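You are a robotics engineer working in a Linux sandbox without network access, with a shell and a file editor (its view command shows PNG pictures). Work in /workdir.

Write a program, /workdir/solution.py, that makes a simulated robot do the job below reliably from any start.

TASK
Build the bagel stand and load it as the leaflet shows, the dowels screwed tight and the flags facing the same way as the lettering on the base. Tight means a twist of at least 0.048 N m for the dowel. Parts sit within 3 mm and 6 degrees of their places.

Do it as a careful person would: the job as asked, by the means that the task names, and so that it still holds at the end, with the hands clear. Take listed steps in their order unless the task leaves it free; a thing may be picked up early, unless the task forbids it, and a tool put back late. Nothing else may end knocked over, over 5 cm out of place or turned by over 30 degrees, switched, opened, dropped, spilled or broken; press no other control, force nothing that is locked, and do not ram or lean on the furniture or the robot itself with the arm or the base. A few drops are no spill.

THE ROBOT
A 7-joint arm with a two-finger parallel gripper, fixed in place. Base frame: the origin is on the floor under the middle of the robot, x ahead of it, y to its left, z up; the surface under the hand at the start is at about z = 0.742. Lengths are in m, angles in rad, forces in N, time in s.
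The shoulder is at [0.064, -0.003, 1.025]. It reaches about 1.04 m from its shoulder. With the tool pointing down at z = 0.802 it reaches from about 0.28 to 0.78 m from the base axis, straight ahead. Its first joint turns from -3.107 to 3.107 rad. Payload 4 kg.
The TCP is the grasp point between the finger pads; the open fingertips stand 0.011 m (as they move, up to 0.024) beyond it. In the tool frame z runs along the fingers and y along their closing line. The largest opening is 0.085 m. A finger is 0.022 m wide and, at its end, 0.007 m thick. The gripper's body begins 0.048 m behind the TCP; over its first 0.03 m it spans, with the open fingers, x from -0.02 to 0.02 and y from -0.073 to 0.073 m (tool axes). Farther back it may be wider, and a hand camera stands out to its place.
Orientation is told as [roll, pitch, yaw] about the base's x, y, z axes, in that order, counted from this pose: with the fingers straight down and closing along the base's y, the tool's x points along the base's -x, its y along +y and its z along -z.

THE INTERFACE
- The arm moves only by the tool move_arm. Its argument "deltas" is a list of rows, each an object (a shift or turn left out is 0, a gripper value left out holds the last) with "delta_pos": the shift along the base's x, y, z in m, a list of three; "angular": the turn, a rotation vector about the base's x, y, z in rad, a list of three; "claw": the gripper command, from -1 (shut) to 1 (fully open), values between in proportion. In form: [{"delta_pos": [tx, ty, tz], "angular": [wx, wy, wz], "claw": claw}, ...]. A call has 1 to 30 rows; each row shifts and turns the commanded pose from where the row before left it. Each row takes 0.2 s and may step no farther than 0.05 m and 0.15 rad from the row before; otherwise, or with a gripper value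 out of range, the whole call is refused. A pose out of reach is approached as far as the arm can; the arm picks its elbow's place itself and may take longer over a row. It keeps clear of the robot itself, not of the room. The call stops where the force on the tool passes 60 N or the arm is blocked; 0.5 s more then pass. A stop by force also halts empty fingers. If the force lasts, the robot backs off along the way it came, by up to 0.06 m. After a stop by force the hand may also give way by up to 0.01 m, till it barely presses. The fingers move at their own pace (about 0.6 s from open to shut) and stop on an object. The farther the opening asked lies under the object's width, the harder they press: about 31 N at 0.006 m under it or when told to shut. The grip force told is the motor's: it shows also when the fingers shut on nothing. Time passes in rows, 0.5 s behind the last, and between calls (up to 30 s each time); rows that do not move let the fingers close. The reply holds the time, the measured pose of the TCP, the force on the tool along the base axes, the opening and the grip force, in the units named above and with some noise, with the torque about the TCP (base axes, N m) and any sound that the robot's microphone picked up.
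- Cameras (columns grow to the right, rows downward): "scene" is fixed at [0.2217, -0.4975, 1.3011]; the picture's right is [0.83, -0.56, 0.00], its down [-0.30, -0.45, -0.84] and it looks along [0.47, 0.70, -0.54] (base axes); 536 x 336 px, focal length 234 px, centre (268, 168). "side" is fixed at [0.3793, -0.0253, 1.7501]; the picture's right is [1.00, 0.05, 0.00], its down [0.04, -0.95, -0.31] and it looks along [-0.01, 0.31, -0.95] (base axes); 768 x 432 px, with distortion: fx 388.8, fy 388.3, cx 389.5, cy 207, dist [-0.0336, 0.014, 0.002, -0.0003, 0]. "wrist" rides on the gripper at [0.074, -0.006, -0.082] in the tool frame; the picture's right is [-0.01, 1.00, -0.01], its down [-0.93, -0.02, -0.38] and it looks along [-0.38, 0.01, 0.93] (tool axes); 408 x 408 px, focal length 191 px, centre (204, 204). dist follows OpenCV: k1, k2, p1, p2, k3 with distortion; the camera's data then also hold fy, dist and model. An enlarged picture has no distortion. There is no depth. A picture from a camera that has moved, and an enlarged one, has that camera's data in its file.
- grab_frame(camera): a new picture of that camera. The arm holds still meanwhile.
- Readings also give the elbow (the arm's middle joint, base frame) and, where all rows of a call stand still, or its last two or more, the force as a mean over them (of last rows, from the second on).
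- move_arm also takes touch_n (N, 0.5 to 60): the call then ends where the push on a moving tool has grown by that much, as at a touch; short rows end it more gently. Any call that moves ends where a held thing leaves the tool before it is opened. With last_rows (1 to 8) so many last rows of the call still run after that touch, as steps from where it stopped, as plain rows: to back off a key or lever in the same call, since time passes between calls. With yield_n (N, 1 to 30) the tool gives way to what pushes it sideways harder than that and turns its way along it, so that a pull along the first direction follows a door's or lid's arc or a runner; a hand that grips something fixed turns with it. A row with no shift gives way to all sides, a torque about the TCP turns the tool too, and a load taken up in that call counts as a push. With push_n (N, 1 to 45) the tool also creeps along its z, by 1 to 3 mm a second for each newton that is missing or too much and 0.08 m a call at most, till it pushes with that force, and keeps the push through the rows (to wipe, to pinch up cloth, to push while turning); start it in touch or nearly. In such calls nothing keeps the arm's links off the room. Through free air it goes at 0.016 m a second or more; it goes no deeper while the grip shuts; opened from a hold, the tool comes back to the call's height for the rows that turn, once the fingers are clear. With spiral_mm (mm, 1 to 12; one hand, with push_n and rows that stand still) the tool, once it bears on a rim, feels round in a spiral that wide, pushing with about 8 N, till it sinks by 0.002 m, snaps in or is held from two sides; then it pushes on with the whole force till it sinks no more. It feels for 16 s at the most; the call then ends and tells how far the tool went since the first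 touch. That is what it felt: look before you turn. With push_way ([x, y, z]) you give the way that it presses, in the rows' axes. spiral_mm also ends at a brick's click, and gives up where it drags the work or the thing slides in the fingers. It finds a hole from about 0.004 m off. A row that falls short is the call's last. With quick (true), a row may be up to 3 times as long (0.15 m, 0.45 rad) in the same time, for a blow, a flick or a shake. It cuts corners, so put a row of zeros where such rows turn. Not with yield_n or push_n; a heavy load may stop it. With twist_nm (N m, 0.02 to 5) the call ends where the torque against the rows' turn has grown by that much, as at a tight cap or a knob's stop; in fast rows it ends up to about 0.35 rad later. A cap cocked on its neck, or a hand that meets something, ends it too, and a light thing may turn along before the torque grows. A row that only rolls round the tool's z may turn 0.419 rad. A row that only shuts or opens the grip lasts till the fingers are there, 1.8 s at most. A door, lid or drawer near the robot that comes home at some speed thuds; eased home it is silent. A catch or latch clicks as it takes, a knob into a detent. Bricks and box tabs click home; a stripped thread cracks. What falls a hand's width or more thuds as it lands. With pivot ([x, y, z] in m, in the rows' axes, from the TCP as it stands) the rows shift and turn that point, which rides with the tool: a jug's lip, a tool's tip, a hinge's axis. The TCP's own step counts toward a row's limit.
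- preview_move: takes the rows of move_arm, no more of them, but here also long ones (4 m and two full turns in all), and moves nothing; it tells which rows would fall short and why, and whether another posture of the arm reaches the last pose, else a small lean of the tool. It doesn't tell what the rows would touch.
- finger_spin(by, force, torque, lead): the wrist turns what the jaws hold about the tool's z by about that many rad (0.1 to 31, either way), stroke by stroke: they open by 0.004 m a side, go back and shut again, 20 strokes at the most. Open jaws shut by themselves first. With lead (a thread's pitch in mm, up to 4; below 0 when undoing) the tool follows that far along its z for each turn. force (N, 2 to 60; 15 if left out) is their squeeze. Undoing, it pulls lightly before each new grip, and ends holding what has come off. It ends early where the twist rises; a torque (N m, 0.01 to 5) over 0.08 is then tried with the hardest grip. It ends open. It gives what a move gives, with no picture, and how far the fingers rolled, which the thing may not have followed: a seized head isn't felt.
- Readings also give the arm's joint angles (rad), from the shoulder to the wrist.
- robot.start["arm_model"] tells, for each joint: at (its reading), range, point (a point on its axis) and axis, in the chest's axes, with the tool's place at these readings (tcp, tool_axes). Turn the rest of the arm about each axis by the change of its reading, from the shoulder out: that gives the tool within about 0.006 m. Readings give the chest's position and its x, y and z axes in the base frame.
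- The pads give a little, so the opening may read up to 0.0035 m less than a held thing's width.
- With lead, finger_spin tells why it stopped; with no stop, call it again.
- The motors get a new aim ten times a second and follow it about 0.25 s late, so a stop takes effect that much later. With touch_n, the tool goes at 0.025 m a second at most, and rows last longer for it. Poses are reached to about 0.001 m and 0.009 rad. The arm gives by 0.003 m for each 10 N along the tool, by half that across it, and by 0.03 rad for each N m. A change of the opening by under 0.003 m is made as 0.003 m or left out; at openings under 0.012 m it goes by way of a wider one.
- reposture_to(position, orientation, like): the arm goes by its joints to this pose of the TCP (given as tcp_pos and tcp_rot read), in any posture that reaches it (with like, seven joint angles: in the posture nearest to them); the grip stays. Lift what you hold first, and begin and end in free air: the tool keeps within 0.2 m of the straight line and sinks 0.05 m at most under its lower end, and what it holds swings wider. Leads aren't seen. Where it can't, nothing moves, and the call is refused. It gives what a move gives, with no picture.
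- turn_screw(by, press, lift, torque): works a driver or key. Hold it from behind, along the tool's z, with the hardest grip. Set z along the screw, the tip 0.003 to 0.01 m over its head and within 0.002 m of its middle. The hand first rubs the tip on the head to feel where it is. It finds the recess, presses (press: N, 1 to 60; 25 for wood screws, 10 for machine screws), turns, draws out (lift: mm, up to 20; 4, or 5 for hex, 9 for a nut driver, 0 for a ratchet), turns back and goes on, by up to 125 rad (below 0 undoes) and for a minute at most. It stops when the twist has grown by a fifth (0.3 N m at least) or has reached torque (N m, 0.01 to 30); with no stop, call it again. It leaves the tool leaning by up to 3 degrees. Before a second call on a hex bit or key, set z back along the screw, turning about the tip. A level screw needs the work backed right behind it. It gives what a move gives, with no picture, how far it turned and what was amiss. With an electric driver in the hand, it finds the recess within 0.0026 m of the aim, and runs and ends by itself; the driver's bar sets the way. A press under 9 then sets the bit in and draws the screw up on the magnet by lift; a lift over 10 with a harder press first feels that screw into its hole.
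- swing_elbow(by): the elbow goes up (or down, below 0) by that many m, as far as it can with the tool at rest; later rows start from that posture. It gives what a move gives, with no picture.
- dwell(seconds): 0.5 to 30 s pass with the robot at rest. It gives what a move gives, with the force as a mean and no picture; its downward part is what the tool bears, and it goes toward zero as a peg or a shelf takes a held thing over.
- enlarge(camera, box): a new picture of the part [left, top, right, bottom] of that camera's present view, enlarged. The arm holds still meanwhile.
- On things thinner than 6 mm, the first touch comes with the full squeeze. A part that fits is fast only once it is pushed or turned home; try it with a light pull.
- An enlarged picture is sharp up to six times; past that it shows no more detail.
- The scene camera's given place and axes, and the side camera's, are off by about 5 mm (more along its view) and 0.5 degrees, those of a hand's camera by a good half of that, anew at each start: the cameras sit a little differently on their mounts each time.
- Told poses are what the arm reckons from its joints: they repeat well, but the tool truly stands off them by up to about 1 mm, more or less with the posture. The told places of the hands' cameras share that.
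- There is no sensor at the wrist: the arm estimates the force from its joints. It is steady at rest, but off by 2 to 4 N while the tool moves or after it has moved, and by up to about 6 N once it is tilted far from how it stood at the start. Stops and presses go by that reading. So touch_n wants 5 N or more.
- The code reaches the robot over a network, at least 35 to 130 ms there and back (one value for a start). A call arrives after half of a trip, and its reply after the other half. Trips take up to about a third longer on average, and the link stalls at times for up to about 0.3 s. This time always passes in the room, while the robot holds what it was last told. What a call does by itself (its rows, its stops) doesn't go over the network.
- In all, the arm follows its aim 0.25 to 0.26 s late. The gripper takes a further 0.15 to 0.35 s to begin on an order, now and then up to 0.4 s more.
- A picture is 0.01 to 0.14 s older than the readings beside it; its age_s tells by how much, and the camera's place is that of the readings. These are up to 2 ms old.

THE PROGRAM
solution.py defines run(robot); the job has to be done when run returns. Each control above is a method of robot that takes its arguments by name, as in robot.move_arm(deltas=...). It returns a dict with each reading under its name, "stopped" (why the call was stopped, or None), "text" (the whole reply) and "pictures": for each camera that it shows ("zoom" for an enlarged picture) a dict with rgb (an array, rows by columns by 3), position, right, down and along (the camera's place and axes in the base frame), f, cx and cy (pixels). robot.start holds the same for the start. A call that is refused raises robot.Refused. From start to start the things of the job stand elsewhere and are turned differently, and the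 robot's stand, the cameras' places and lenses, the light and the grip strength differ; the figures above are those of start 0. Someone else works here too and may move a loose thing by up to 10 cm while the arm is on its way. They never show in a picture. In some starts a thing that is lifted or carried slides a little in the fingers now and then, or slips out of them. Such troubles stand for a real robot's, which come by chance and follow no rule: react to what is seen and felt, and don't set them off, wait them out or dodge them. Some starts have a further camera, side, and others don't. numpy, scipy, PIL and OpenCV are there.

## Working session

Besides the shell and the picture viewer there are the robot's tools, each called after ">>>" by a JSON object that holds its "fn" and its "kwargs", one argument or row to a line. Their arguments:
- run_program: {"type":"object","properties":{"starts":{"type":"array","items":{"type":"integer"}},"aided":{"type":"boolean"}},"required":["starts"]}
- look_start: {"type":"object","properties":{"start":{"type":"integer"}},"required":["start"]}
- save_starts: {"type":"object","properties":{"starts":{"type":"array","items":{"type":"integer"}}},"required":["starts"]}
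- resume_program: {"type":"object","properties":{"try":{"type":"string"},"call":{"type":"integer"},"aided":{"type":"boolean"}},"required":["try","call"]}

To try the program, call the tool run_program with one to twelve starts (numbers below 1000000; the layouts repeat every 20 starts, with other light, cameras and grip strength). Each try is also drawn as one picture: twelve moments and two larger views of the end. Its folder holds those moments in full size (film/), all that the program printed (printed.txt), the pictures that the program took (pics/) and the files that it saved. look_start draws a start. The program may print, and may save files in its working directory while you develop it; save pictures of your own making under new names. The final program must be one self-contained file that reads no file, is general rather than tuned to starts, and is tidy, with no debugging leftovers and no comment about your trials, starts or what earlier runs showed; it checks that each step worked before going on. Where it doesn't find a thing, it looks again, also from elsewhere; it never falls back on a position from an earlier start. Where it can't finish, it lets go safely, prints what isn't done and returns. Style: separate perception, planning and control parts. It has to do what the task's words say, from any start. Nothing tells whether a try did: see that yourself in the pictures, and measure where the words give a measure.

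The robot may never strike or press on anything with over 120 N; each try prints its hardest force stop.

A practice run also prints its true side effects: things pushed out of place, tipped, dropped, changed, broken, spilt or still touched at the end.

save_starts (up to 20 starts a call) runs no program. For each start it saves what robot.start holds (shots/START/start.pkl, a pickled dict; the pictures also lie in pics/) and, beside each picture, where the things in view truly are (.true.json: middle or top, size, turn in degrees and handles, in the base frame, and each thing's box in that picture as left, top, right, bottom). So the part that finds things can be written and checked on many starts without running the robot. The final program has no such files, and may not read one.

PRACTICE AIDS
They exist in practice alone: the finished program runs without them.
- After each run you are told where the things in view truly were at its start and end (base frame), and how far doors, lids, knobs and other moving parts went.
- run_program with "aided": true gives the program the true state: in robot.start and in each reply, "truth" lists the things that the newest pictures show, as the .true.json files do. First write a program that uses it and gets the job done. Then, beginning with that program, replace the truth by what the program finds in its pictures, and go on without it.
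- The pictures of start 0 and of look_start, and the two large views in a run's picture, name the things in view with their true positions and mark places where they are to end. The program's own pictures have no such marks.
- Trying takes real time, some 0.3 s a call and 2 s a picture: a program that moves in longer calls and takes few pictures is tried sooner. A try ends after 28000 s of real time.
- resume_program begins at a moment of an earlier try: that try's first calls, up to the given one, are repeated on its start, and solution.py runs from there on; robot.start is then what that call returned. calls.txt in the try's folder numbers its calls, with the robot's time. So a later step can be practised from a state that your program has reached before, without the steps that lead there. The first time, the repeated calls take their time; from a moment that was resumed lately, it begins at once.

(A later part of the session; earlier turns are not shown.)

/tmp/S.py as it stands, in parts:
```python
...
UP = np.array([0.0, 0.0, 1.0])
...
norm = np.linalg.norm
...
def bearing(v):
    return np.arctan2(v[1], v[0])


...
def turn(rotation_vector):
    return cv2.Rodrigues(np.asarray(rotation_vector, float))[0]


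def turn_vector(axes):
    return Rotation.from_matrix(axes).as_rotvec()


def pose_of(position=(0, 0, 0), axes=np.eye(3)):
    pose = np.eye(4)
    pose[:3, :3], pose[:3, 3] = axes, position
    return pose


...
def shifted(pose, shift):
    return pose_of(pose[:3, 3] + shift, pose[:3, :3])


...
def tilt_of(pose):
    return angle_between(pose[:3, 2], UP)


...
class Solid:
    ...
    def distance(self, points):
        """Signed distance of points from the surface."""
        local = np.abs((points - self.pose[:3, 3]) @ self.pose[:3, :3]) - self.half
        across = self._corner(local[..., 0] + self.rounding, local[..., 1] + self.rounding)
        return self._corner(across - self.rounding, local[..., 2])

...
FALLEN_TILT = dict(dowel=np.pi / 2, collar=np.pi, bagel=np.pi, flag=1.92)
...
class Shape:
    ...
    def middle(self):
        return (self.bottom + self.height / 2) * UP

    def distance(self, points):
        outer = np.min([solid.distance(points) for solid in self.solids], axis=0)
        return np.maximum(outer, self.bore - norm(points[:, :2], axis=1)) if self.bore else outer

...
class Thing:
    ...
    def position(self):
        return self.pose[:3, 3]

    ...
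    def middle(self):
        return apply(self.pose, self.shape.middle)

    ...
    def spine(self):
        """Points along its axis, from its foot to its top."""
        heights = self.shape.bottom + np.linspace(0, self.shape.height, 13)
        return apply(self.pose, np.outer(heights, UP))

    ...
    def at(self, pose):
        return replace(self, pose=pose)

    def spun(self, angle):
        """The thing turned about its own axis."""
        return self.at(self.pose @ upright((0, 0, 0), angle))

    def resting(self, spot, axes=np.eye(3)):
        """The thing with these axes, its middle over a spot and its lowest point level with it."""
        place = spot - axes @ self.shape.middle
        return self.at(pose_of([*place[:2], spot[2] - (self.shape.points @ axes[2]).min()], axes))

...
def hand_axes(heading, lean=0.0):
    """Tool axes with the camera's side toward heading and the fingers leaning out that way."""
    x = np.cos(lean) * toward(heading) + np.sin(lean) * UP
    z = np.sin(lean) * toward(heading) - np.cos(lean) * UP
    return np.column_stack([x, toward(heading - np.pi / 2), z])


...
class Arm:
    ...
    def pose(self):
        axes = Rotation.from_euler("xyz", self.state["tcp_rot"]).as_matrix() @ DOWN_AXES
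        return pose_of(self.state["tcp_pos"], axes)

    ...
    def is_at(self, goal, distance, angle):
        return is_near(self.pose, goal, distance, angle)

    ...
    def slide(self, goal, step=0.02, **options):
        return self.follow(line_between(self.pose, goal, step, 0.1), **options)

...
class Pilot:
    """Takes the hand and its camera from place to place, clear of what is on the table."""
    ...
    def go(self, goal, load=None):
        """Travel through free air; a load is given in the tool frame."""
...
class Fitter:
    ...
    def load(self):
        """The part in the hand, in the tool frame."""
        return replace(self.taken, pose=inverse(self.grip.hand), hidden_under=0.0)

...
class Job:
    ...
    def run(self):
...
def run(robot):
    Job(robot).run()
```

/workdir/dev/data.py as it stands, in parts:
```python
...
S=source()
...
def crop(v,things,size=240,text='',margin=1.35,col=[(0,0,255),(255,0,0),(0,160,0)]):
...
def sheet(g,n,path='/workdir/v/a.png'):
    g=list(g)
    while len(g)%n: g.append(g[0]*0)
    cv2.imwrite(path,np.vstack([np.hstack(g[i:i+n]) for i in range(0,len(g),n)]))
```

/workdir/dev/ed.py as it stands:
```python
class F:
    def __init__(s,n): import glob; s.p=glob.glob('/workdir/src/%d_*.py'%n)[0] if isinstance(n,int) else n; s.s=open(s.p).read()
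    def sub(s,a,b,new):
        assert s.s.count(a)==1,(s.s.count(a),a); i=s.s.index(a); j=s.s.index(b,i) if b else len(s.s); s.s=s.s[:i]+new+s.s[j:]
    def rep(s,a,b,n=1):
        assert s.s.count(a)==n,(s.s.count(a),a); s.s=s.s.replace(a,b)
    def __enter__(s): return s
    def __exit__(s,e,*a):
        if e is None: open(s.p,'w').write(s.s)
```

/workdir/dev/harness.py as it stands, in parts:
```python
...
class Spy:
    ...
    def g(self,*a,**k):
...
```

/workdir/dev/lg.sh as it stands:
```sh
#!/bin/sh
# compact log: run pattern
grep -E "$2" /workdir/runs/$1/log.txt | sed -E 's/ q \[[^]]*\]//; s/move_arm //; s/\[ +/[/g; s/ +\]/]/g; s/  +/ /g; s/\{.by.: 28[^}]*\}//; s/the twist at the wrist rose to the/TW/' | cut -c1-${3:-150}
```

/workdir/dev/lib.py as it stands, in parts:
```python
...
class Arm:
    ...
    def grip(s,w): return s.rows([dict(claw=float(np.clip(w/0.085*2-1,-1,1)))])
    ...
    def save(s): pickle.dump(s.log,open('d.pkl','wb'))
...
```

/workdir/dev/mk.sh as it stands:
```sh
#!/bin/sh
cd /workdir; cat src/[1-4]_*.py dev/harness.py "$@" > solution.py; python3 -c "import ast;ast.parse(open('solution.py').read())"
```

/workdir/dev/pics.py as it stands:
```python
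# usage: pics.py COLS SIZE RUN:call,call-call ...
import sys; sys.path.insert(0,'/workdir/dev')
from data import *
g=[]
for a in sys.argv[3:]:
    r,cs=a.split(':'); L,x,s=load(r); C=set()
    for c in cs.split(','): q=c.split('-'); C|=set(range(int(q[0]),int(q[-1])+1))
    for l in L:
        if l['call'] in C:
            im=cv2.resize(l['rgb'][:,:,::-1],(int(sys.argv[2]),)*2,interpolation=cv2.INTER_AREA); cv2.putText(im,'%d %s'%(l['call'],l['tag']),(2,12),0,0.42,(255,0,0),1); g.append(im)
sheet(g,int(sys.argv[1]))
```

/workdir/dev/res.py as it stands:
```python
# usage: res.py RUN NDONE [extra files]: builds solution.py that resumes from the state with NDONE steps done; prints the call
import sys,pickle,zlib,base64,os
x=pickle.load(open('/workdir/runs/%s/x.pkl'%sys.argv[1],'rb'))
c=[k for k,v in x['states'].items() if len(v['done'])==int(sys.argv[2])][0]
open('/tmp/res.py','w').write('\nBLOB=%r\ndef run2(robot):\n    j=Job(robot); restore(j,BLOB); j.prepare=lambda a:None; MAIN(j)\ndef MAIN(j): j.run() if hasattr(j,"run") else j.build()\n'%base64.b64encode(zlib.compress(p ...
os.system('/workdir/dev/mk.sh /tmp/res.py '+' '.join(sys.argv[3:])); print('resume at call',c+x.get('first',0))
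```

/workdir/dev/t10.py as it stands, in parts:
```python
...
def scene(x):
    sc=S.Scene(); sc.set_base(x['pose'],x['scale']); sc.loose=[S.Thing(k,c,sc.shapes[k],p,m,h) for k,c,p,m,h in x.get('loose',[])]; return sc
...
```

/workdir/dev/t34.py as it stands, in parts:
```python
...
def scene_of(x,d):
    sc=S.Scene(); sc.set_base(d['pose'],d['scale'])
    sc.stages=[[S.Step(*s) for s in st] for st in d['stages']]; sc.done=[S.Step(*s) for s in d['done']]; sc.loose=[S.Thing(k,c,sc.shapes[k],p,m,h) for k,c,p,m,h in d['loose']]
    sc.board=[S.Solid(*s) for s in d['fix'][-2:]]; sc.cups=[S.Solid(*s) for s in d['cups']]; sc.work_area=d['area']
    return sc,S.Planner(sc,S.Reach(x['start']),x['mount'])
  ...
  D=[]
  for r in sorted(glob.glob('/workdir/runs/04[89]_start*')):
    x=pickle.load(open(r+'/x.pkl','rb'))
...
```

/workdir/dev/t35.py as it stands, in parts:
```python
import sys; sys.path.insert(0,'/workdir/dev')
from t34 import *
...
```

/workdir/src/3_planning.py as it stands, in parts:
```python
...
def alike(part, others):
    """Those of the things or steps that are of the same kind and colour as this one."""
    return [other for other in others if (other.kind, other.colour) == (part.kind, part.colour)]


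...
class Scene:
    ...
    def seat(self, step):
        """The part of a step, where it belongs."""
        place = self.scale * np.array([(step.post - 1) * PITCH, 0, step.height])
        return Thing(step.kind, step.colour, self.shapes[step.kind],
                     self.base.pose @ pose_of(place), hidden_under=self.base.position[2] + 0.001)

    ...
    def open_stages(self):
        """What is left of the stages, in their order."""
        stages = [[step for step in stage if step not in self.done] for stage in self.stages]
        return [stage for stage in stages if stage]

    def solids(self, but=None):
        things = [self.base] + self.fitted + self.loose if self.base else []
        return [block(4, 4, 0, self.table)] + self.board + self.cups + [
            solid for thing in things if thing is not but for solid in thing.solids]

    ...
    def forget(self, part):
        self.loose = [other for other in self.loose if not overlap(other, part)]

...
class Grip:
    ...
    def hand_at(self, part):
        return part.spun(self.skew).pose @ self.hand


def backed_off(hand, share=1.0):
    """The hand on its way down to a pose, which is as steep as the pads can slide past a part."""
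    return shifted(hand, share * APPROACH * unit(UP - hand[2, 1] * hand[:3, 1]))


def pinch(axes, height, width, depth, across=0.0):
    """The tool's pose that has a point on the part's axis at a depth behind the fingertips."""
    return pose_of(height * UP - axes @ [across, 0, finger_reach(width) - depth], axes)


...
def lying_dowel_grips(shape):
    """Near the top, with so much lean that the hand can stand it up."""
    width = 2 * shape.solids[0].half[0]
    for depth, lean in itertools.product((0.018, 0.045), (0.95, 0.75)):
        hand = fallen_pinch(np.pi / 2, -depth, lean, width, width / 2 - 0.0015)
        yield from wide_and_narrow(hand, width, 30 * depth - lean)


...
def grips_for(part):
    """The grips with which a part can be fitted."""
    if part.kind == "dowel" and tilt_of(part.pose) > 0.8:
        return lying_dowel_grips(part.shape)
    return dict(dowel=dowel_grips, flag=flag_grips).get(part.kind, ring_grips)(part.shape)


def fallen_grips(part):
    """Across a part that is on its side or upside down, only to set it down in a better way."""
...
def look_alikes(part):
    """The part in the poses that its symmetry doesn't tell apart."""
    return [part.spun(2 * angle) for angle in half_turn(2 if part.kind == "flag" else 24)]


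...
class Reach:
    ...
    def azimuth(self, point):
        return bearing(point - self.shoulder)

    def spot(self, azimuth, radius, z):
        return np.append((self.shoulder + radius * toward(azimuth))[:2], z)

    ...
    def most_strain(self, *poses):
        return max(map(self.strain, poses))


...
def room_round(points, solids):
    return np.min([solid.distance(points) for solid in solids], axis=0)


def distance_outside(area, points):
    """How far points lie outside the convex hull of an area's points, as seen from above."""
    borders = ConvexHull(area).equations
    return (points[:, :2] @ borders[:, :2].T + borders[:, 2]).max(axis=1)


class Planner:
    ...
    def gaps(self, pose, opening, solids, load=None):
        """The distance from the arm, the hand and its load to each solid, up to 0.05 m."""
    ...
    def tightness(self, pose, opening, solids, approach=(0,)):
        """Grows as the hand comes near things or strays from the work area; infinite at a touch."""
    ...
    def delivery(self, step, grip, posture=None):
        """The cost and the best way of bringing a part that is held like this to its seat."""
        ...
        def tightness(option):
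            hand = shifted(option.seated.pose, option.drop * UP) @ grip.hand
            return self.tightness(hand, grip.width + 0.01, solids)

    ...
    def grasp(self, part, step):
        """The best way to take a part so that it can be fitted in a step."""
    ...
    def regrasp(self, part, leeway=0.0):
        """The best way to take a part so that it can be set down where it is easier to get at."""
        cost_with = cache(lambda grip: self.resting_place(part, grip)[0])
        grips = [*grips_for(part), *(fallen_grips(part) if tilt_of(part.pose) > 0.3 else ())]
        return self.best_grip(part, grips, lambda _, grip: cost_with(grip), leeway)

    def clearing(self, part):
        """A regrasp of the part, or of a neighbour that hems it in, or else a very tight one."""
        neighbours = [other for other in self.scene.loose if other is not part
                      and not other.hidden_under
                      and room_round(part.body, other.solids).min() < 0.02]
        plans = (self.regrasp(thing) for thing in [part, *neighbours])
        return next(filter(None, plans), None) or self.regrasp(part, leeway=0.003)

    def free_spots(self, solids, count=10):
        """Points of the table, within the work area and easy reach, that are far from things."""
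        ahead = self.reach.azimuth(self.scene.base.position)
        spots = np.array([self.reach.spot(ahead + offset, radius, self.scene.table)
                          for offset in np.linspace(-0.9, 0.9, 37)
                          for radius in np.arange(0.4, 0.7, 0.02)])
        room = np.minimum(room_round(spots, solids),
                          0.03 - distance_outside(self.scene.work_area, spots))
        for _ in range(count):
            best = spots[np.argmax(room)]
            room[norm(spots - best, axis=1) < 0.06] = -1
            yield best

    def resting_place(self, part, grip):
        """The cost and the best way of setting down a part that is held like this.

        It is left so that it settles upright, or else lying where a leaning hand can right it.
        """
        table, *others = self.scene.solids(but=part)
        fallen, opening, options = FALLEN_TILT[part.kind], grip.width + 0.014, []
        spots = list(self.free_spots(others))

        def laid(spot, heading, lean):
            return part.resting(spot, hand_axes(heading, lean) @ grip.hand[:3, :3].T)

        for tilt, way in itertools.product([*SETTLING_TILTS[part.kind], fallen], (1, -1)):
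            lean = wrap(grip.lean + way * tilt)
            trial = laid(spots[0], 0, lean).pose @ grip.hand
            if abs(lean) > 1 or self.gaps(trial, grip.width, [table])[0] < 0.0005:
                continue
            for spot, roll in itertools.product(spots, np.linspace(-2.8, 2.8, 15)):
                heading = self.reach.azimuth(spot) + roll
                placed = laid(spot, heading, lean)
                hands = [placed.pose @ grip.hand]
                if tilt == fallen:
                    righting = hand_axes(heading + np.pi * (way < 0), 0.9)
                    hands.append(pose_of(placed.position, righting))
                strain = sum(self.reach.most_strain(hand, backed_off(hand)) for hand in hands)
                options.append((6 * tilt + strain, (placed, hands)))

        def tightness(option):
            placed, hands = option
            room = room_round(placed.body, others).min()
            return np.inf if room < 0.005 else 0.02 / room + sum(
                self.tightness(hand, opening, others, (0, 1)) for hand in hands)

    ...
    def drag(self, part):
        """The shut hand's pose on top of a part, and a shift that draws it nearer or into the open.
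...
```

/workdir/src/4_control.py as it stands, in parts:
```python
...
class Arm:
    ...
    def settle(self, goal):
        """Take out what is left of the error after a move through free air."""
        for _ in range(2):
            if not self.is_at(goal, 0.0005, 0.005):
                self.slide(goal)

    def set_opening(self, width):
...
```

```bash
cd /workdir && sed -n '588,594p' runs/049_start63/calls.txt | cut -c1-400
```

```text
588 1453.7 s move_arm
589 1456.1 s move_arm
590 1457.1 s move_arm
591 1458.0 s move_arm
592 1459.4 s move_arm
593 1461.0 s move_arm
594 1464.0 s reposture_to
```

```bash
cd /workdir && cat > /tmp/x.py <<'EOF'

def run2(robot):
    p=Pilot(robot); arm=p.arm; rng=np.random.default_rng(1); R={}
    for k in range(12):
        az=rng.uniform(0.6,1.1); g=pose_of(p.reach.spot(az,rng.uniform(0.45,0.6),1.08),hand_axes(az+rng.uniform(-1,1),rng.choice([0,0.3,0.65])))
        p.go(g)
        for gain in (1.0,0.6,0.35,0.0):
            arm.slide(shifted(g,0.05*UP)); arm.slide(g,0.005,touch_n=9)
            e=[norm((g-arm.pose)[:2,3])]
            for _ in range(3):
                a=arm.pose
                arm.slide(pose_of(a[:3,3]+gain*(g-a)[:3,3],turn(gain*turn_vector(g[:3,:3]@a[:3,:3].T))@a[:3,:3])); e.append(norm((g-arm.pose)[:2,3]))
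            R.setdefault(gain,[]).append(e)
    for k,v in R.items(): v=np.array(v)*1e3; print(k,v.mean(0).round(2),v.max(0).round(2))
EOF
dev/mk.sh /tmp/x.py
```

```text
(no output)
```

>>> {"fn": "resume_program", "kwargs": {
  "try": "049_start63",
  "call": 1
}}

```text
start 63: the program crashed; ended at 422 s after 257 calls; force stops 0; side effects: none; picture: runs/050_start63/film.png
truly, at the start (base frame, m): collar middle [0.683, 0.342, 0.739], turned -19.0 degrees; plain mini bagel middle [0.468, 0.236, 0.742], turned -167.0 degrees; plain mini bagel middle [0.303, 0.37, 0.742], turned -121.0 degrees; plain mini bagel middle [0.214, 0.479, 0.742], turned 19.0 degrees; plain flag middle [0.545, 0.596, 0.756], turned -96.0 degrees; collar middle [0.447, 0.622, 0.739], turned 12.0 degrees; cocoa mini bagel middle [0.159, 0.569, 0.742], turned -71.0 degrees; cocoa mini bagel middle [0.823, 0.405, 0.742], turned 69.0 degrees; green tea flag middle [0.603, 0.329, 0.756], turned 1.0 degrees; collar middle [0.405, 0.281, 0.739], turned -72.0 degrees; green tea mini bagel middle [0.603, 0.481, 0.742], turned -102.0 degrees; green tea mini bagel middle [0.077, 0.53, 0.742], turned -44.0 degrees; green tea mini bagel middle [0.645, 0.212, 0.742], turned -90.0 degrees; cocoa flag middle [0.79, 0.468, 0.756], turned 123.0 degrees; dowel middle [0.251, 0.646, 0.806], turned -113.0 degrees; dowel middle [0.294, 0.628, 0.806], turned -113.0 degrees
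truly, at the end (base frame, m): collar middle [0.683, 0.342, 0.739], turned -19.0 degrees; plain mini bagel middle [0.468, 0.236, 0.742], turned -167.0 degrees; plain mini bagel middle [0.303, 0.37, 0.742], turned -121.0 degrees; plain mini bagel middle [0.214, 0.479, 0.742], turned 19.0 degrees; plain flag middle [0.545, 0.596, 0.756], turned -96.0 degrees; collar middle [0.447, 0.622, 0.739], turned 12.0 degrees; cocoa mini bagel middle [0.159, 0.569, 0.742], turned -71.0 degrees; cocoa mini bagel middle [0.823, 0.405, 0.742], turned 69.0 degrees; green tea flag middle [0.603, 0.329, 0.756], turned 1.0 degrees; collar middle [0.405, 0.281, 0.739], turned -72.0 degrees; green tea mini bagel middle [0.603, 0.481, 0.742], turned -102.0 degrees; green tea mini bagel middle [0.077, 0.53, 0.742], turned -44.0 degrees; green tea mini bagel middle [0.645, 0.212, 0.742], turned -90.0 degrees; cocoa flag middle [0.79, 0.468, 0.756], turned 123.0 degrees; dowel middle [0.251, 0.646, 0.806], turned -113.0 degrees; dowel middle [0.294, 0.628, 0.806], turned -113.0 degrees
1.0 [0.46 0.41 0.56 0.56] [0.87 0.76 1.16 1.06]
0.6 [0.7  0.52 0.4  0.45] [1.02 1.02 0.8  0.79]
0.35 [0.49 0.45 0.39 0.41] [0.84 1.11 0.78 0.8 ]
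0.0 [0.53 0.56 0.57 0.57] [0.8  0.88 0.88 0.88]
Traceback (most recent call last):
  File "solution.py", line 2596, in run
    j=JOB[-1]
      ~~~^^^^
IndexError: list index out of range
```

```bash
cd /workdir && cat > /tmp/e.py <<'EOF'
import sys; sys.path.insert(0,'/workdir/dev')
from ed import *
with F(4) as f:
    f.rep('''        """Take out what is left of the error after a move through free air."""
        for _ in range(2):
            if not self.is_at(goal, 0.0005, 0.005):
                self.slide(goal)
''','''        """Take out what is left of the error after a move. Tiny steps overshoot, so are halved."""
        if not self.is_at(goal, 0.001, 0.01):
            self.slide(goal)
        if not self.is_at(goal, 0.0005, 0.005):
            self.slide(shifted(goal, (self.pose - goal)[:3, 3] / 2))
''')
EOF
python3 /tmp/e.py; awk 'length>100{print FILENAME":"FNR": "$0}' src/*.py; cat dev/drop2.py dev/only_dowels.py; ls runs | tail -30; dev/lg.sh 049_start65 'NOTE|STRAYS|CHOSE flag' 200
```

```text
# injects a drop on the way to the stand for some parts
DROP=dict(dowel=3,collar=1,bagel=2,flag=3)
_line_up=Fitter.line_up
def line_up(self,step):
    if 'rng' not in EXTRA: EXTRA['rng']=np.random.default_rng(int(self.arm.pose[0,3]*1e5)%9973); EXTRA['dropped']=[]
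    rng=EXTRA['rng']; arm,pl=self.arm,self.planner
    if DROP.get(step.kind) and str(step)+str(step.height) not in EXTRA['dropped']:
        DROP[step.kind]-=1; EXTRA['dropped'].append(str(step)+str(step.height)); frac=rng.uniform(-0.1,1.1)
        goal=pl.delivery(step,self.grip,arm.posture)[1].waiting
        r=pl.route(arm.pose,arm.posture,goal,arm.opening,self.load)
        if frac>=1: arm.travel(r,goal)
        else:
            arm.slide(r.lifted,0.03); P=np.array(r.postures); t=frac*(len(P)-1); k=int(t)
            if frac>0: arm.swing(list(P[1:k+1])+[P[k]+(t-k)*(P[k+1]-P[k])])
        arm.set_opening(self.grip.width+0.014); arm.robot.dwell(seconds=2); note('DROPPED',step.kind,self.held.middle.round(2))
        raise Setback('x')
    return _line_up(self,step)
Fitter.line_up=line_up
DROP=dict(dowel=3)
_js=job_stages
def job_stages(l): return _js(l)[:1]
037_start42
038_start42
039_start42
040_start43
040_start44
040_start45
041_start46
041_start47
041_start48
041_start49
042_start50
042_start51
043_start47
044_start48
045_start48
046_start54
046_start56
046_start57
046_start60
048_start56
048_start58
048_start61
048_start62
049_start63
049_start64
049_start65
049_start70
049_start71
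049_start72
050_start63
[269] NOTE SETBACK grasp the part is no longer where it was
[296] STRAYS [('golden', '0.95', [0.176, 0.423, 0.759], 0)]
[302] STRAYS [('golden', '0.96', [0.176, 0.423, 0.759], 0)]
[571] NOTE STRAIGHTEN bagel 0.93
[672] CHOSE flag red [0.7061 0.3007 0.7666] m 0.94 tilt 0.00 lean 0.30 w 0.048 op 0.066 skew 0.0
[697] CHOSE flag yellow [0.7416 0.2308 0.7671] m 0.91 tilt 0.00 lean 0.30 w 0.004 op 0.030 skew 0.0
[721] CHOSE flag green [0.831 0.2239 0.7669] m 0.98 tilt 0.00 lean 0.55 w 0.004 op 0.030 skew 0.0
[724] NOTE line_up the held thing left the tool; the comman [('heard', 'thud')]
[724] NOTE SETBACK go the arm stopped on its way (the held thing left the tool; the commanded pose is now the measured one)
[758] STRAYS [('green', '0.83', [0.763, 0.39, 0.759], 110)]
[793] STRAYS [('green', '0.80', [0.763, 0.39, 0.759], 110)]
[800] CHOSE flag green [0.7599 0.388 0.7604] m 0.80 tilt 1.92 lean 2.32 w 0.025 op 0.039 skew 0.0
[807] NOTE REARRANGE flag True
[815] STRAYS [('green', '0.84', [0.663, 0.142, 0.758], 110)]
[822] CHOSE flag green [0.6642 0.1454 0.7595] m 0.84 tilt 1.92 lean 1.17 w 0.048 op 0.062 skew 0.0
[830] NOTE REARRANGE flag True
[838] STRAYS [('green', '0.84', [0.703, 0.181, 0.772], 0)]
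[845] CHOSE flag green [0.703 0.1807 0.7686] m 0.84 tilt 0.00 lean 0.00 w 0.004 op 0.030 skew 0.0
```

```bash
cd /workdir && cat > dev/only_dc.py <<'EOF'
DROP=dict(dowel=3,collar=3)
def MAIN(j):
    j.scene.stages=j.scene.stages[:2]; j.run()
EOF
python3 dev/res.py 049_start70 0 dev/drop2.py dev/only_dc.py
```

```text
resume at call 40
```

>>> {"fn": "resume_program", "kwargs": {
  "try": "049_start70",
  "call": 40
}}

```text
start 70: the program ran to its end; ended at 1523 s after 562 calls; force stops 0; side effects: none; picture: runs/051_start70/film.png
truly, at the start (base frame, m): collar middle [0.35, 0.356, 0.741], turned 41.0 degrees; plain mini bagel middle [0.575, 0.141, 0.745], turned -59.0 degrees; plain mini bagel middle [0.482, 0.098, 0.745], turned 19.0 degrees; plain mini bagel middle [0.297, 0.458, 0.745], turned 111.0 degrees; plain flag middle [0.819, 0.279, 0.76], turned -20.0 degrees; collar middle [0.353, 0.244, 0.741], turned -130.0 degrees; cocoa mini bagel middle [0.204, 0.459, 0.745], turned -102.0 degrees; cocoa mini bagel middle [0.369, 0.531, 0.745], turned 28.0 degrees; green tea flag middle [0.734, 0.226, 0.76], turned -58.0 degrees; collar middle [0.426, 0.174, 0.741], turned -144.0 degrees; green tea mini bagel middle [0.535, -0.022, 0.745], turned 50.0 degrees; green tea mini bagel middle [0.239, 0.554, 0.745], turned 27.0 degrees; green tea mini bagel middle [0.661, 0.079, 0.745], turned 14.0 degrees; cocoa flag middle [0.523, 0.481, 0.76], turned 19.0 degrees; dowel middle [0.412, 0.668, 0.815], turned -129.0 degrees; dowel middle [0.458, 0.636, 0.815], turned -129.0 degrees
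truly, at the end (base frame, m): collar middle [0.35, 0.356, 0.741], turned 41.0 degrees; plain mini bagel middle [0.575, 0.141, 0.745], turned -59.0 degrees; plain mini bagel middle [0.482, 0.098, 0.745], turned 19.0 degrees; plain mini bagel middle [0.297, 0.458, 0.745], turned 111.0 degrees; plain flag middle [0.819, 0.279, 0.76], turned -20.0 degrees; collar middle [0.353, 0.244, 0.741], turned -130.0 degrees; cocoa mini bagel middle [0.204, 0.459, 0.745], turned -102.0 degrees; cocoa mini bagel middle [0.367, 0.584, 0.745], turned -50.0 degrees; green tea flag middle [0.734, 0.226, 0.76], turned -58.0 degrees; collar middle [0.426, 0.174, 0.741], turned -144.0 degrees; green tea mini bagel middle [0.535, -0.022, 0.745], turned 50.0 degrees; green tea mini bagel middle [0.239, 0.554, 0.745], turned 27.0 degrees; green tea mini bagel middle [0.661, 0.079, 0.745], turned 14.0 degrees; cocoa flag middle [0.645, 0.206, 0.76], turned 19.0 degrees; dowel middle [0.495, 0.356, 0.827], turned 144.0 degrees; dowel middle [0.434, 0.425, 0.827], turned 88.0 degrees
Stopped because no part for the next step is found within the hand's reach. Not done: beech dowel on the right, white collar on the left, white collar on the middle, white collar on the right.
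done 2 cpu 284 dowel False; [407] SETBACK fetch no part for the next step is found within the hand's reach; [457] REARRANGE dowel False; [457] SETBACK fetch no part for the next step is found within the hand's reach; [506] REARRANGE dowel False; [506] SETBACK fetch no part for the next step is found within the hand's reach; [559] REARRANGE dowel False; [559] SETBACK fetch no part for the next step is found within the hand's reach; [559] SETBACK persist no part for the next step is found within the hand's reach
```

```bash
cd /workdir && dev/lg.sh 051_start70 'NOTE|STRAYS|CHOSE' 170 | head -40; python3 -c "
from PIL import Image
Image.open('runs/051_start70/film.png').crop((0,600,1280,1000)).save('v/a.png')"
```

```text
[14] CHOSE dowel beech [0.491 0.5982 0.8898] m 1.00 tilt 0.05 lean 0.25 w 0.012 op 0.032 skew 0.0
[19] NOTE DROPPED dowel [0.49 0.58 0.86]
[19] NOTE SETBACK put x
[61] STRAYS [('beech', '0.99', [0.504, 0.506, 0.739], 90)]
[68] STRAYS [('beech', '1.00', [0.504, 0.506, 0.739], 90)]
[75] CHOSE flag red [0.53 0.4792 0.7544] m 0.82 tilt 0.00 lean 0.30 w 0.004 op 0.030 skew 0.0
[82] NOTE REARRANGE dowel True
[89] STRAYS [('beech', '1.00', [0.504, 0.506, 0.739], 90), ('red', '0.94', [0.645, 0.204, 0.76], 0)]
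[89] NOTE REARRANGE dowel False
[102] CHOSE dowel beech [0.4611 0.6326 0.8896] m 1.00 tilt 0.06 lean 0.25 w 0.012 op 0.032 skew 0.0
[142] STRAYS [('beech', '1.00', [0.504, 0.506, 0.739], 90), ('red', '0.94', [0.645, 0.204, 0.76], 0)]
[142] NOTE REARRANGE dowel False
[152] CHOSE dowel beech [0.4087 0.6639 0.8895] m 1.00 tilt 0.06 lean 0.25 w 0.012 op 0.032 skew 0.0
[157] NOTE line_up [('heard', 'thud')]
[157] NOTE DROPPED dowel [0.47 0.5 0.89]
[157] NOTE SETBACK put x
[186] STRAYS [('beech', '1.00', [0.504, 0.506, 0.739], 90), ('red', '0.94', [0.645, 0.204, 0.76], 0)]
[193] STRAYS [('beech', '1.00', [0.504, 0.506, 0.739], 90), ('red', '0.95', [0.644, 0.206, 0.76], 0)]
[212] STRAYS [('beech', '1.00', [0.392, 0.507, 0.739], 90), ('beech', '1.00', [0.504, 0.506, 0.739], 90), ('red', '0.95', [0.644, 0.206, 0.76], 0)]
[221] STRAYS [('beech', '1.00', [0.504, 0.506, 0.739], 90), ('beech', '1.00', [0.391, 0.507, 0.739], 90), ('red', '0.95', [0.644, 0.206, 0.76], 0)]
[239] CHOSE bagel brown [0.3664 0.5325 0.7446] m 0.86 tilt 0.00 lean 0.30 w 0.061 op 0.075 skew 0.0
[246] NOTE REARRANGE dowel True
[254] STRAYS [('beech', '1.00', [0.392, 0.507, 0.739], 90), ('beech', '1.00', [0.504, 0.506, 0.739], 90), ('brown', '1.00', [0.368, 0.584, 0.745], 0), ('red', '0.95', [0.
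[263] CHOSE dowel beech [0.3308 0.4616 0.7389] m 1.00 tilt 1.57 lean -0.82 w 0.012 op 0.020 skew 0.0
[309] STRAYS [('brown', '1.00', [0.368, 0.584, 0.745], 0), ('beech', '1.00', [0.504, 0.506, 0.739], 90), ('red', '0.95', [0.644, 0.206, 0.76], 0)]
[309] NOTE REARRANGE dowel False
[309] NOTE SETBACK fetch no part for the next step is found within the hand's reach
[330] STRAYS [('brown', '1.00', [0.367, 0.583, 0.745], 0), ('beech', '1.00', [0.504, 0.506, 0.739], 90), ('red', '0.95', [0.644, 0.206, 0.76], 0)]
[336] STRAYS [('beech', '1.00', [0.504, 0.506, 0.739], 90), ('brown', '1.00', [0.367, 0.583, 0.745], 0), ('red', '0.95', [0.644, 0.206, 0.76], 0)]
[343] STRAYS [('beech', '1.00', [0.504, 0.506, 0.739], 90), ('brown', '1.00', [0.367, 0.583, 0.745], 0), ('red', '0.93', [0.644, 0.206, 0.76], 0)]
[356] STRAYS [('beech', '1.00', [0.504, 0.507, 0.739], 90), ('brown', '1.00', [0.367, 0.583, 0.745], 0), ('red', '0.93', [0.644, 0.206, 0.76], 0)]
[356] NOTE REARRANGE dowel False
[356] NOTE SETBACK fetch no part for the next step is found within the hand's reach
[377] STRAYS [('beech', '1.00', [0.504, 0.506, 0.739], 90), ('brown', '1.00', [0.367, 0.583, 0.745], 0), ('red', '0.93', [0.644, 0.206, 0.76], 0)]
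[384] STRAYS [('brown', '1.00', [0.367, 0.583, 0.745], 0), ('beech', '1.00', [0.504, 0.506, 0.739], 90), ('red', '0.93', [0.644, 0.206, 0.76], 0)]
[392] STRAYS [('brown', '1.00', [0.367, 0.583, 0.745], 0), ('beech', '1.00', [0.504, 0.506, 0.739], 90), ('red', '0.95', [0.644, 0.206, 0.76], 0)]
[407] STRAYS [('beech', '1.00', [0.504, 0.506, 0.739], 90), ('brown', '1.00', [0.367, 0.583, 0.745], 0), ('red', '0.95', [0.644, 0.206, 0.76], 0)]
[407] NOTE REARRANGE dowel False
[407] NOTE SETBACK fetch no part for the next step is found within the hand's reach
[429] STRAYS [('beech', '1.00', [0.504, 0.506, 0.739], 90), ('brown', '1.00', [0.367, 0.583, 0.745], 0), ('red', '0.95', [0.644, 0.206, 0.76], 0)]
```

View /workdir/v/a.png

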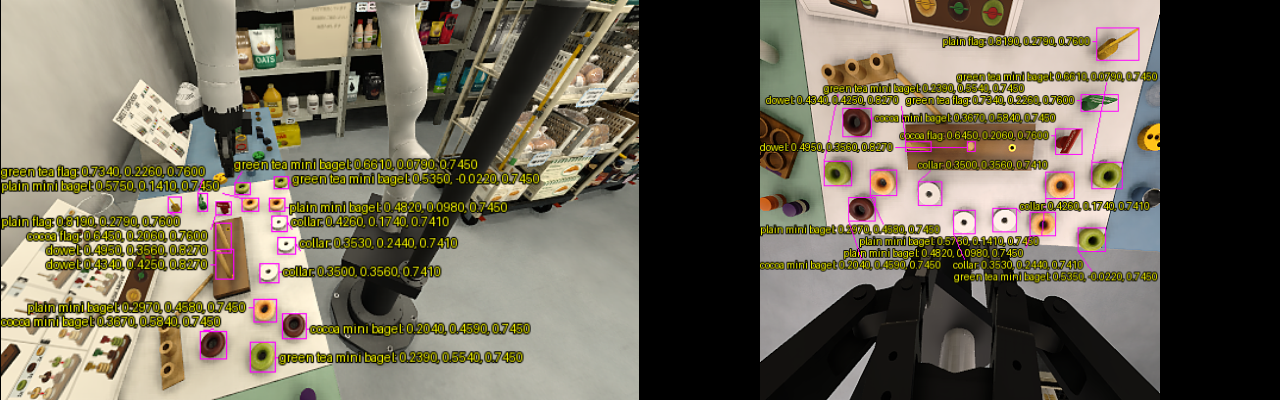

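```bash
cd /workdir && python3 dev/pics.py 3 400 051_start70:84-89; cat > dev/t36.py <<'EOF'
import sys; sys.path.insert(0,'/workdir/dev')
from t34 import *
import itertools,collections
x=pickle.load(open('/workdir/runs/051_start70/x.pkl','rb')); d=list(x['states'].values())[-1]; sc,pl=scene_of(x,d)
p=[t for t in sc.loose if t.kind=='dowel'][0]; p.stray=True
print(p.position,p.spine[0],[c.pose[:2,3].round(3) for c in sc.cups], sc.base.pose[:3,3], sc.table)
sol=sc.solids(but=p); names=['table','board','board2']+['cup','rack']*(len(sc.cups)//2)+[t.kind+t.colour for t in [sc.base]+sc.fitted+sc.loose if t is not p for s in t.solids]
print([(n,round(1e3*s.distance(p.body).min())) for n,s in zip(names,sol) if s.distance(p.body).min()<0.06])
for label,grips in (('fit',S.grips_for(p)),('fallen',S.fallen_grips(p))):
  for g in grips:
    for t in S.look_alikes(p):
        h=g.hand_at(t)
        if h[2,2]<-0.5 and abs(h[2,1])<0.1 and g.opening<g.width+0.01:
            st=pl.reach.most_strain(h,S.backed_off(h)); gp=np.min([pl.gaps(S.backed_off(h,k),g.opening,sol) for k in (0,.5,1)],axis=0); k=np.argmin(gp[1:])+1
            if st<np.inf: print(label,'z %.3f lean %.2f strain %.1f table %.1f gap %.1f %s'%(g.hand[2,3],g.lean,st,gp[0]*1e3,gp[k]*1e3,names[k]), pl.resting_place(p,g)[0] if gp.min()>S.LEAST_GAP else '')
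EOF
python3 dev/t36.py
```

```text
[0.5014393  0.43072497 0.73894022] [0.50629633 0.582037   0.73894022] [array([0.414, 0.671]), array([0.414, 0.671]), array([0.454, 0.638]), array([0.454, 0.638]), array([0.494, 0.605]), array([0.494, 0.605])] [0.49492311 0.35593945 0.76365694] 0.7327610340043358
[('table', 0), ('cup', 59), ('rack', 45), ('cup', 9), ('rack', -4), ('basewood', 2)]
fit z -0.006 lean -0.62 strain 0.1 table 1.5 gap -20.8 dowelbeech 
fit z -0.010 lean -0.82 strain 0.3 table 1.6 gap -41.7 dowelbeech 
fit z -0.033 lean -0.62 strain 0.1 table 1.5 gap -45.6 dowelbeech 
fit z -0.037 lean -0.82 strain 0.3 table 1.6 gap -46.2 dowelbeech 
fallen z -0.018 lean -1.97 strain 1.6 table 1.6 gap -12.1 basewood 
fallen z -0.015 lean -1.57 strain 0.1 table 1.6 gap -9.2 basewood 
fallen z -0.012 lean -1.17 strain 0.1 table 1.6 gap -25.4 dowelbeech 
fallen z -0.007 lean -0.82 strain 0.3 table 1.6 gap -38.9 dowelbeech 
fallen z -0.003 lean -0.62 strain 0.1 table 1.5 gap -17.8 dowelbeech 
fallen z -0.007 lean 0.82 strain 0.1 table 1.6 gap -38.9 dowelbeech 
fallen z -0.012 lean 1.17 strain 0.4 table 1.6 gap -25.4 dowelbeech 
fallen z -0.040 lean -1.57 strain 0.1 table 1.6 gap 7.0 basewood inf
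fallen z -0.037 lean -1.17 strain 0.1 table 1.6 gap -7.9 dowelbeech 
fallen z -0.032 lean -0.82 strain 0.3 table 1.6 gap -47.9 dowelbeech 
fallen z -0.028 lean -0.62 strain 0.1 table 1.5 gap -42.0 dowelbeech 
fallen z -0.032 lean 0.82 strain 0.1 table 1.6 gap -47.9 dowelbeech 
fallen z -0.037 lean 1.17 strain 0.4 table 1.6 gap -8.3 dowelbeech 
fallen z -0.065 lean -1.57 strain 0.2 table 1.6 gap 16.3 basewood inf
fallen z -0.062 lean -1.17 strain 0.1 table 1.6 gap 8.6 basewood inf
fallen z -0.057 lean -0.82 strain 0.3 table 1.6 gap -52.1 dowelbeech 
fallen z -0.053 lean -0.62 strain 0.1 table 1.5 gap -47.5 dowelbeech 
fallen z -0.057 lean 0.82 strain 0.1 table 1.6 gap -52.1 dowelbeech 
fallen z -0.062 lean 1.17 strain 0.5 table 1.6 gap -7.6 dowelbeech 
fallen z -0.090 lean -1.57 strain 0.2 table 1.6 gap 26.5 basewood inf
fallen z -0.087 lean -1.17 strain 0.1 table 1.6 gap 16.7 basewood inf
fallen z -0.082 lean -0.82 strain 0.3 table 1.6 gap -38.4 dowelbeech 
fallen z -0.078 lean -0.62 strain 0.1 table 1.5 gap -50.1 dowelbeech 
fallen z -0.082 lean 0.82 strain 0.1 table 1.6 gap -38.4 dowelbeech 
fallen z -0.087 lean 1.17 strain 0.5 table 1.6 gap 10.5 dowelbeech inf
fallen z -0.115 lean -1.57 strain 0.6 table 1.6 gap 18.5 rack inf
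fallen z -0.112 lean -1.17 strain 0.0 table 1.6 gap 13.0 rack inf
fallen z -0.107 lean -0.82 strain 0.3 table 1.6 gap -22.4 dowelbeech 
fallen z -0.103 lean -0.62 strain 0.1 table 1.5 gap -51.8 dowelbeech 
fallen z -0.107 lean 0.82 strain 0.1 table 1.6 gap -22.4 dowelbeech 
fallen z -0.112 lean 1.17 strain 0.6 table 1.6 gap 10.5 dowelbeech inf
```

View /workdir/v/a.png

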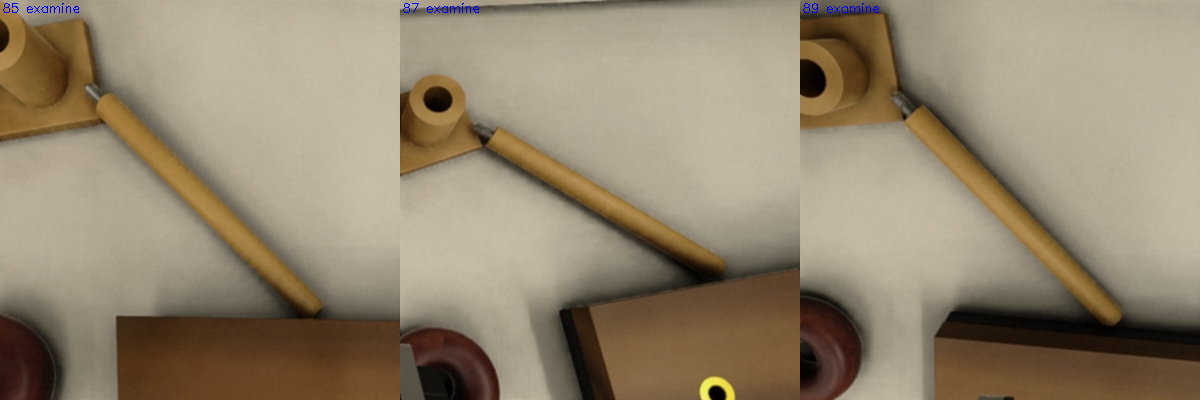

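```bash
cd /workdir && cat > dev/t37.py <<'EOF'
import sys; sys.path.insert(0,'/workdir/dev')
from t34 import *
import itertools,collections,time
x=pickle.load(open('/workdir/runs/051_start70/x.pkl','rb')); d=list(x['states'].values())[-1]; sc,pl=scene_of(x,d)
p=[t for t in sc.loose if t.kind=='dowel'][0]; p.stray=True
def draw(sc,pl,extra=(),spots=()):
    X,Y=np.meshgrid(np.arange(0,1,0.002),np.arange(0.9,-0.15,-0.002)); P=np.dstack([X,Y,X*0+sc.table+0.004]).reshape(-1,3)
    im=np.full((len(P),3),255,np.uint8); im[S.distance_outside(sc.work_area,P)<0]=225; im[S.room_round(P,sc.solids()[1:])<0]=90
    for t in extra: im[S.room_round(P,t.solids)<0]=(0,0,255)
    for s in spots: im[S.norm((P-s)[:,:2],axis=1)<0.006]=(255,0,0)
    r=S.norm((P-pl.reach.shoulder)[:,:2],axis=1)
    for k in (0.4,0.7): im[abs(r-k)<0.001]=(0,160,0)
    return im.reshape(X.shape+(3,))
if __name__=='__main__':
    t=time.time(); plan=pl.regrasp(p); print(plan and (plan[1].lean,plan[1].hand[2,3]),time.time()-t)
    cv2.imwrite('/workdir/v/a.png',draw(sc,pl,[pl.resting_place(p,plan[1])[1]] if plan else [],list(pl.free_spots(sc.solids(but=p)[1:]))))
EOF
python3 dev/t37.py
```

```text
None 6.8562445640563965
```

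View /workdir/v/a.png

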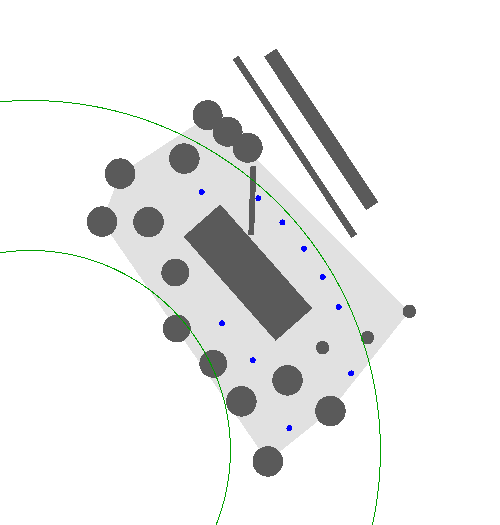

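```bash
cd /workdir && cat > dev/t38.py <<'EOF'
import sys; sys.path.insert(0,'/workdir/dev')
from t37 import *
sol=sc.solids(but=p); ahead=pl.reach.azimuth(sc.base.position); ok=[]
G=[g for g in S.lying_dowel_grips(p.shape)][1::2]
step=sc.open_stages[0][0]; print([round(pl.delivery(step,g)[0],1) for g in G])
for off in np.linspace(-0.9,0.9,37):
  for r in np.arange(0.4,0.74,0.02):
    s=pl.reach.spot(ahead+off,r,sc.table)
    for hd in np.arange(0,6.28,0.2):
        t=p.resting(s,S.hand_axes(hd,0.95)@G[0].hand[:3,:3].T)
        room=S.room_round(t.spine,sol[1:]).min()-0.006
        if room<0.005 or S.distance_outside(sc.work_area,t.spine).max()>0.03: continue
        for i,g in enumerate(G):
            h=g.hand_at(t); st=pl.reach.most_strain(h,S.backed_off(h))
            if st<np.inf:
                c=pl.tightness(h,g.opening,sol[1:],(0,1))
                if c<np.inf: ok.append((st+c,i,t,room))
ok.sort(key=lambda o:o[0]); print(len(ok),collections.Counter(o[1] for o in ok))
for o in ok[:12]: print('%.1f'%o[0],o[1],o[2].middle.round(2),o[2].position.round(2),'%.3f'%o[3])
cv2.imwrite('/workdir/v/a.png',np.hstack([draw(sc,pl,[o[2] for o in ok if o[1]%2==k][:40],[o[2].position for o in ok if o[1]%2==k][:40]) for k in (0,1)]))
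EOF
time python3 dev/t38.py
```

```text
[np.float64(0.1), np.float64(0.1), np.float64(0.1), np.float64(0.1)]
678 Counter({3: 258, 1: 213, 2: 112, 0: 95})
0.1 3 [0.7  0.34 0.74] [0.63 0.29 0.74] 0.008
0.1 3 [0.71 0.3  0.74] [0.64 0.29 0.74] 0.009
0.1 3 [0.7  0.34 0.74] [0.63 0.31 0.74] 0.011
0.1 3 [0.4  0.52 0.74] [0.33 0.49 0.74] 0.011
0.1 1 [0.61 0.1  0.74] [0.56 0.05 0.74] 0.015
0.2 1 [0.75 0.2  0.74] [0.7  0.15 0.74] 0.006
0.2 3 [0.54 0.2  0.74] [0.47 0.22 0.74] 0.008
0.2 3 [0.48 0.22 0.74] [0.41 0.25 0.74] 0.008
0.2 1 [0.48 0.22 0.74] [0.41 0.25 0.74] 0.008
0.2 1 [0.41 0.53 0.74] [0.34 0.5  0.74] 0.008
0.2 3 [0.51 0.21 0.74] [0.44 0.23 0.74] 0.013
0.3 1 [0.61 0.1  0.74] [0.57 0.04 0.74] 0.014
real	0m19.351s
user	0m20.681s
sys	0m0.192s
```

View /workdir/v/a.png

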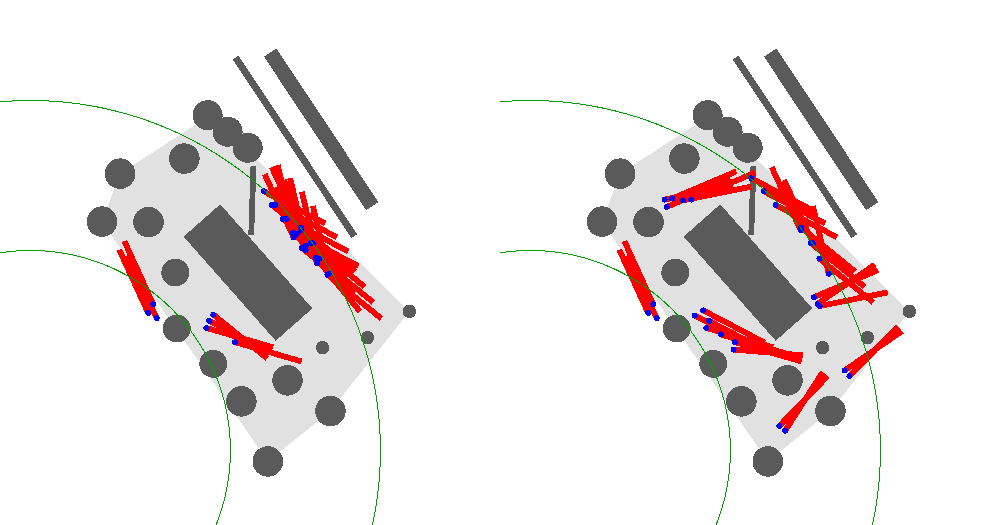

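```bash
cd /workdir && cat > dev/t39.py <<'EOF'
import sys; sys.path.insert(0,'/workdir/dev')
from t34 import *
import collections,time
kind=sys.argv[1]; rng=np.random.default_rng(int(sys.argv[2])); C=collections.Counter(); T=[]
for r in sorted(glob.glob('/workdir/runs/04[89]_start*')):
  x=pickle.load(open(r+'/x.pkl','rb'))
  for n in dict(dowel=(0,1,2,2),flag=(14,16),bagel=(6,8),collar=(3,))[kind]:
    d=[v for v in x['states'].values() if len(v['done'])==n][0]; sc,pl=scene_of(x,d); step=sc.open_stages[0][0]
    o=S.alike(step,sc.loose)[0]; sc.loose.remove(o)
    while True:
        a=rng.uniform(0,1); s=a*o.position+(1-a)*sc.seat(step).position+rng.normal(size=3)*0.05; s[2]=sc.table
        p=S.replace(o,hidden_under=0.0,stray=True).resting(s,S.turn(rng.uniform(0,6.3)*S.UP)@S.turn([S.FALLEN_TILT[kind],0,0]))
        p=p.spun(S.bearing(p.pose[2])-np.pi/2)
        if S.room_round(p.body,sc.solids()[1:]).min()>0: break
    sc.loose.append(p); H=''; t0=time.time()
    for k in range(5):
        if pl.grasp(p,step): H+='G'; break
        if plan:=pl.clearing(p):
            q=pl.resting_place(*plan)[1]; sc.forget(plan[0]) if plan[0].kind!=kind else sc.loose.remove(min(sc.loose,key=lambda t:S.norm(t.middle-plan[0].middle)))
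            if S.tilt_of(q.pose)<1.0: q=q.resting(np.append(q.middle[:2],sc.table),S.turn(S.bearing(q.pose[:3,0])*S.UP))
            q=q.resting(np.append(q.middle[:2]+rng.normal(size=2)*0.003,sc.table),S.turn(rng.normal()*0.04*S.UP)@q.pose[:3,:3]); q=S.replace(q,stray=True); sc.loose.append(q)
            if p not in sc.loose: p=q; H+='R'
            else: H+='n'
        elif kind!='bagel' and (plan:=pl.drag(p)):
            sc.loose.remove(p); p=p.at(S.shifted(p.pose,plan[1])); sc.loose.append(p); H+='d'
        else: H+='X'; break
    C[H]+=1; T.append(time.time()-t0)
print(kind,C,np.percentile(T,[50,100]).round(1))
EOF
python3 dev/t39.py dowel 0 > /tmp/before.txt &
sleep 5; cat > /tmp/e.py <<'EOF'
import sys; sys.path.insert(0,'/workdir/dev')
from ed import *
with F(3) as f:
    f.rep('''                    righting = hand_axes(heading + np.pi * (way < 0), 0.9)
                    hands.append(pose_of(placed.position, righting))
''','''                    righting = hand_axes(heading + np.pi * (way < 0), righting_lean)
                    hands.append(shifted(pinch(righting, 0, grip.width, 0.008), placed.position))
''')
    f.rep('''        spots = list(self.free_spots(others))
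''','''        spot_count, righting_lean = (30, 0.75) if part.kind == "dowel" else (12, 0.9)
        spots = list(self.free_spots(others, spot_count))
''')
    f.rep("def free_spots(self, solids, count=10):","def free_spots(self, solids, count):")
    f.rep("room[norm(spots - best, axis=1) < 0.06] = -1","room[norm(spots - best, axis=1) < 0.045] = -1")
EOF
python3 /tmp/e.py; python3 dev/t37.py; python3 dev/t39.py dowel 0; wait; cat /tmp/before.txt
```

```text
(np.float64(-1.1707963267948966), np.float64(-0.11232225039602378)) 10.73620057106018
dowel Counter({'RG': 28, 'G': 5, 'RRG': 3, 'dX': 1, 'X': 1, 'ddX': 1, 'nX': 1}) [ 8.2 45.8]Traceback (most recent call last):
  File "/workdir/dev/t37.py", line 16, in <module>
    cv2.imwrite('/workdir/v/a.png',draw(sc,pl,[pl.resting_place(p,plan[1])[1]] if plan else [],list(pl.free_spots(sc.solids(but=p)[1:]))))
                                                                                                    ~~~~~~~~~~~~~^^^^^^^^^^^^^^^^^^^^^^
TypeError: Planner.free_spots() missing 1 required positional argument: 'count'
Traceback (most recent call last):
  File "/workdir/dev/t39.py", line 20, in <module>
    if S.tilt_of(q.pose)<1.0: q=q.resting(np.append(q.middle[:2],sc.table),S.turn(S.bearing(q.pose[:3,0])*S.UP))
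                 ^^^^^^
AttributeError: 'NoneType' object has no attribute 'pose'
```

```bash
cd /workdir && python3 - <<'EOF'
s=open('dev/t39.py').read()
s=s.replace("q=pl.resting_place(*plan)[1]; sc.forget(plan[0]) if plan[0].kind!=kind else sc.loose.remove(min(sc.loose,key=lambda t:S.norm(t.middle-plan[0].middle)))","sc.loose.remove(min(sc.loose,key=lambda t:S.norm(t.middle-plan[0].middle))); q=pl.resting_place(*plan)[1]")
s=s.replace("from t34 import *","from t37 import *\nIM=[]")
s=s.replace("    C[H]+=1;","    if H[-1]!='G': IM.append(draw(sc,pl,[p],[p.position])[::1,::1]); print(r,n,H,p.position.round(3),p.middle.round(3))\n    C[H]+=1;")
s+="if IM: sheet(IM,min(len(IM),3),'/workdir/v/%s.png'%kind)\n"
open('dev/t39.py','w').write(s)
EOF
(python3 dev/t39.py flag 0; python3 dev/t39.py bagel 0) > /tmp/o2.txt 2>&1 & python3 dev/t39.py dowel 0; wait; cat /tmp/o2.txt
```

```text
/workdir/runs/048_start56 2 dX [0.11  0.808 0.744] [0.173 0.776 0.744]
/workdir/runs/048_start61 1 X [0.246 0.723 0.739] [0.314 0.713 0.739]
/workdir/runs/048_start61 2 ddX [0.044 0.798 0.739] [0.112 0.785 0.739]
/workdir/runs/049_start65 2 nX [0.68  0.391 0.753] [0.719 0.333 0.753]
dowel Counter({'RG': 28, 'G': 5, 'RRG': 2, 'dX': 1, 'X': 1, 'ddX': 1, 'RRRRG': 1, 'nX': 1}) [ 7.9 97.9]
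flag Counter({'RRG': 12, 'RG': 6, 'dRRG': 1, 'dRG': 1}) [4.9 7.5]
bagel Counter({'RG': 10, 'RRG': 9, 'RRRG': 1}) [12.1 31.6]
```

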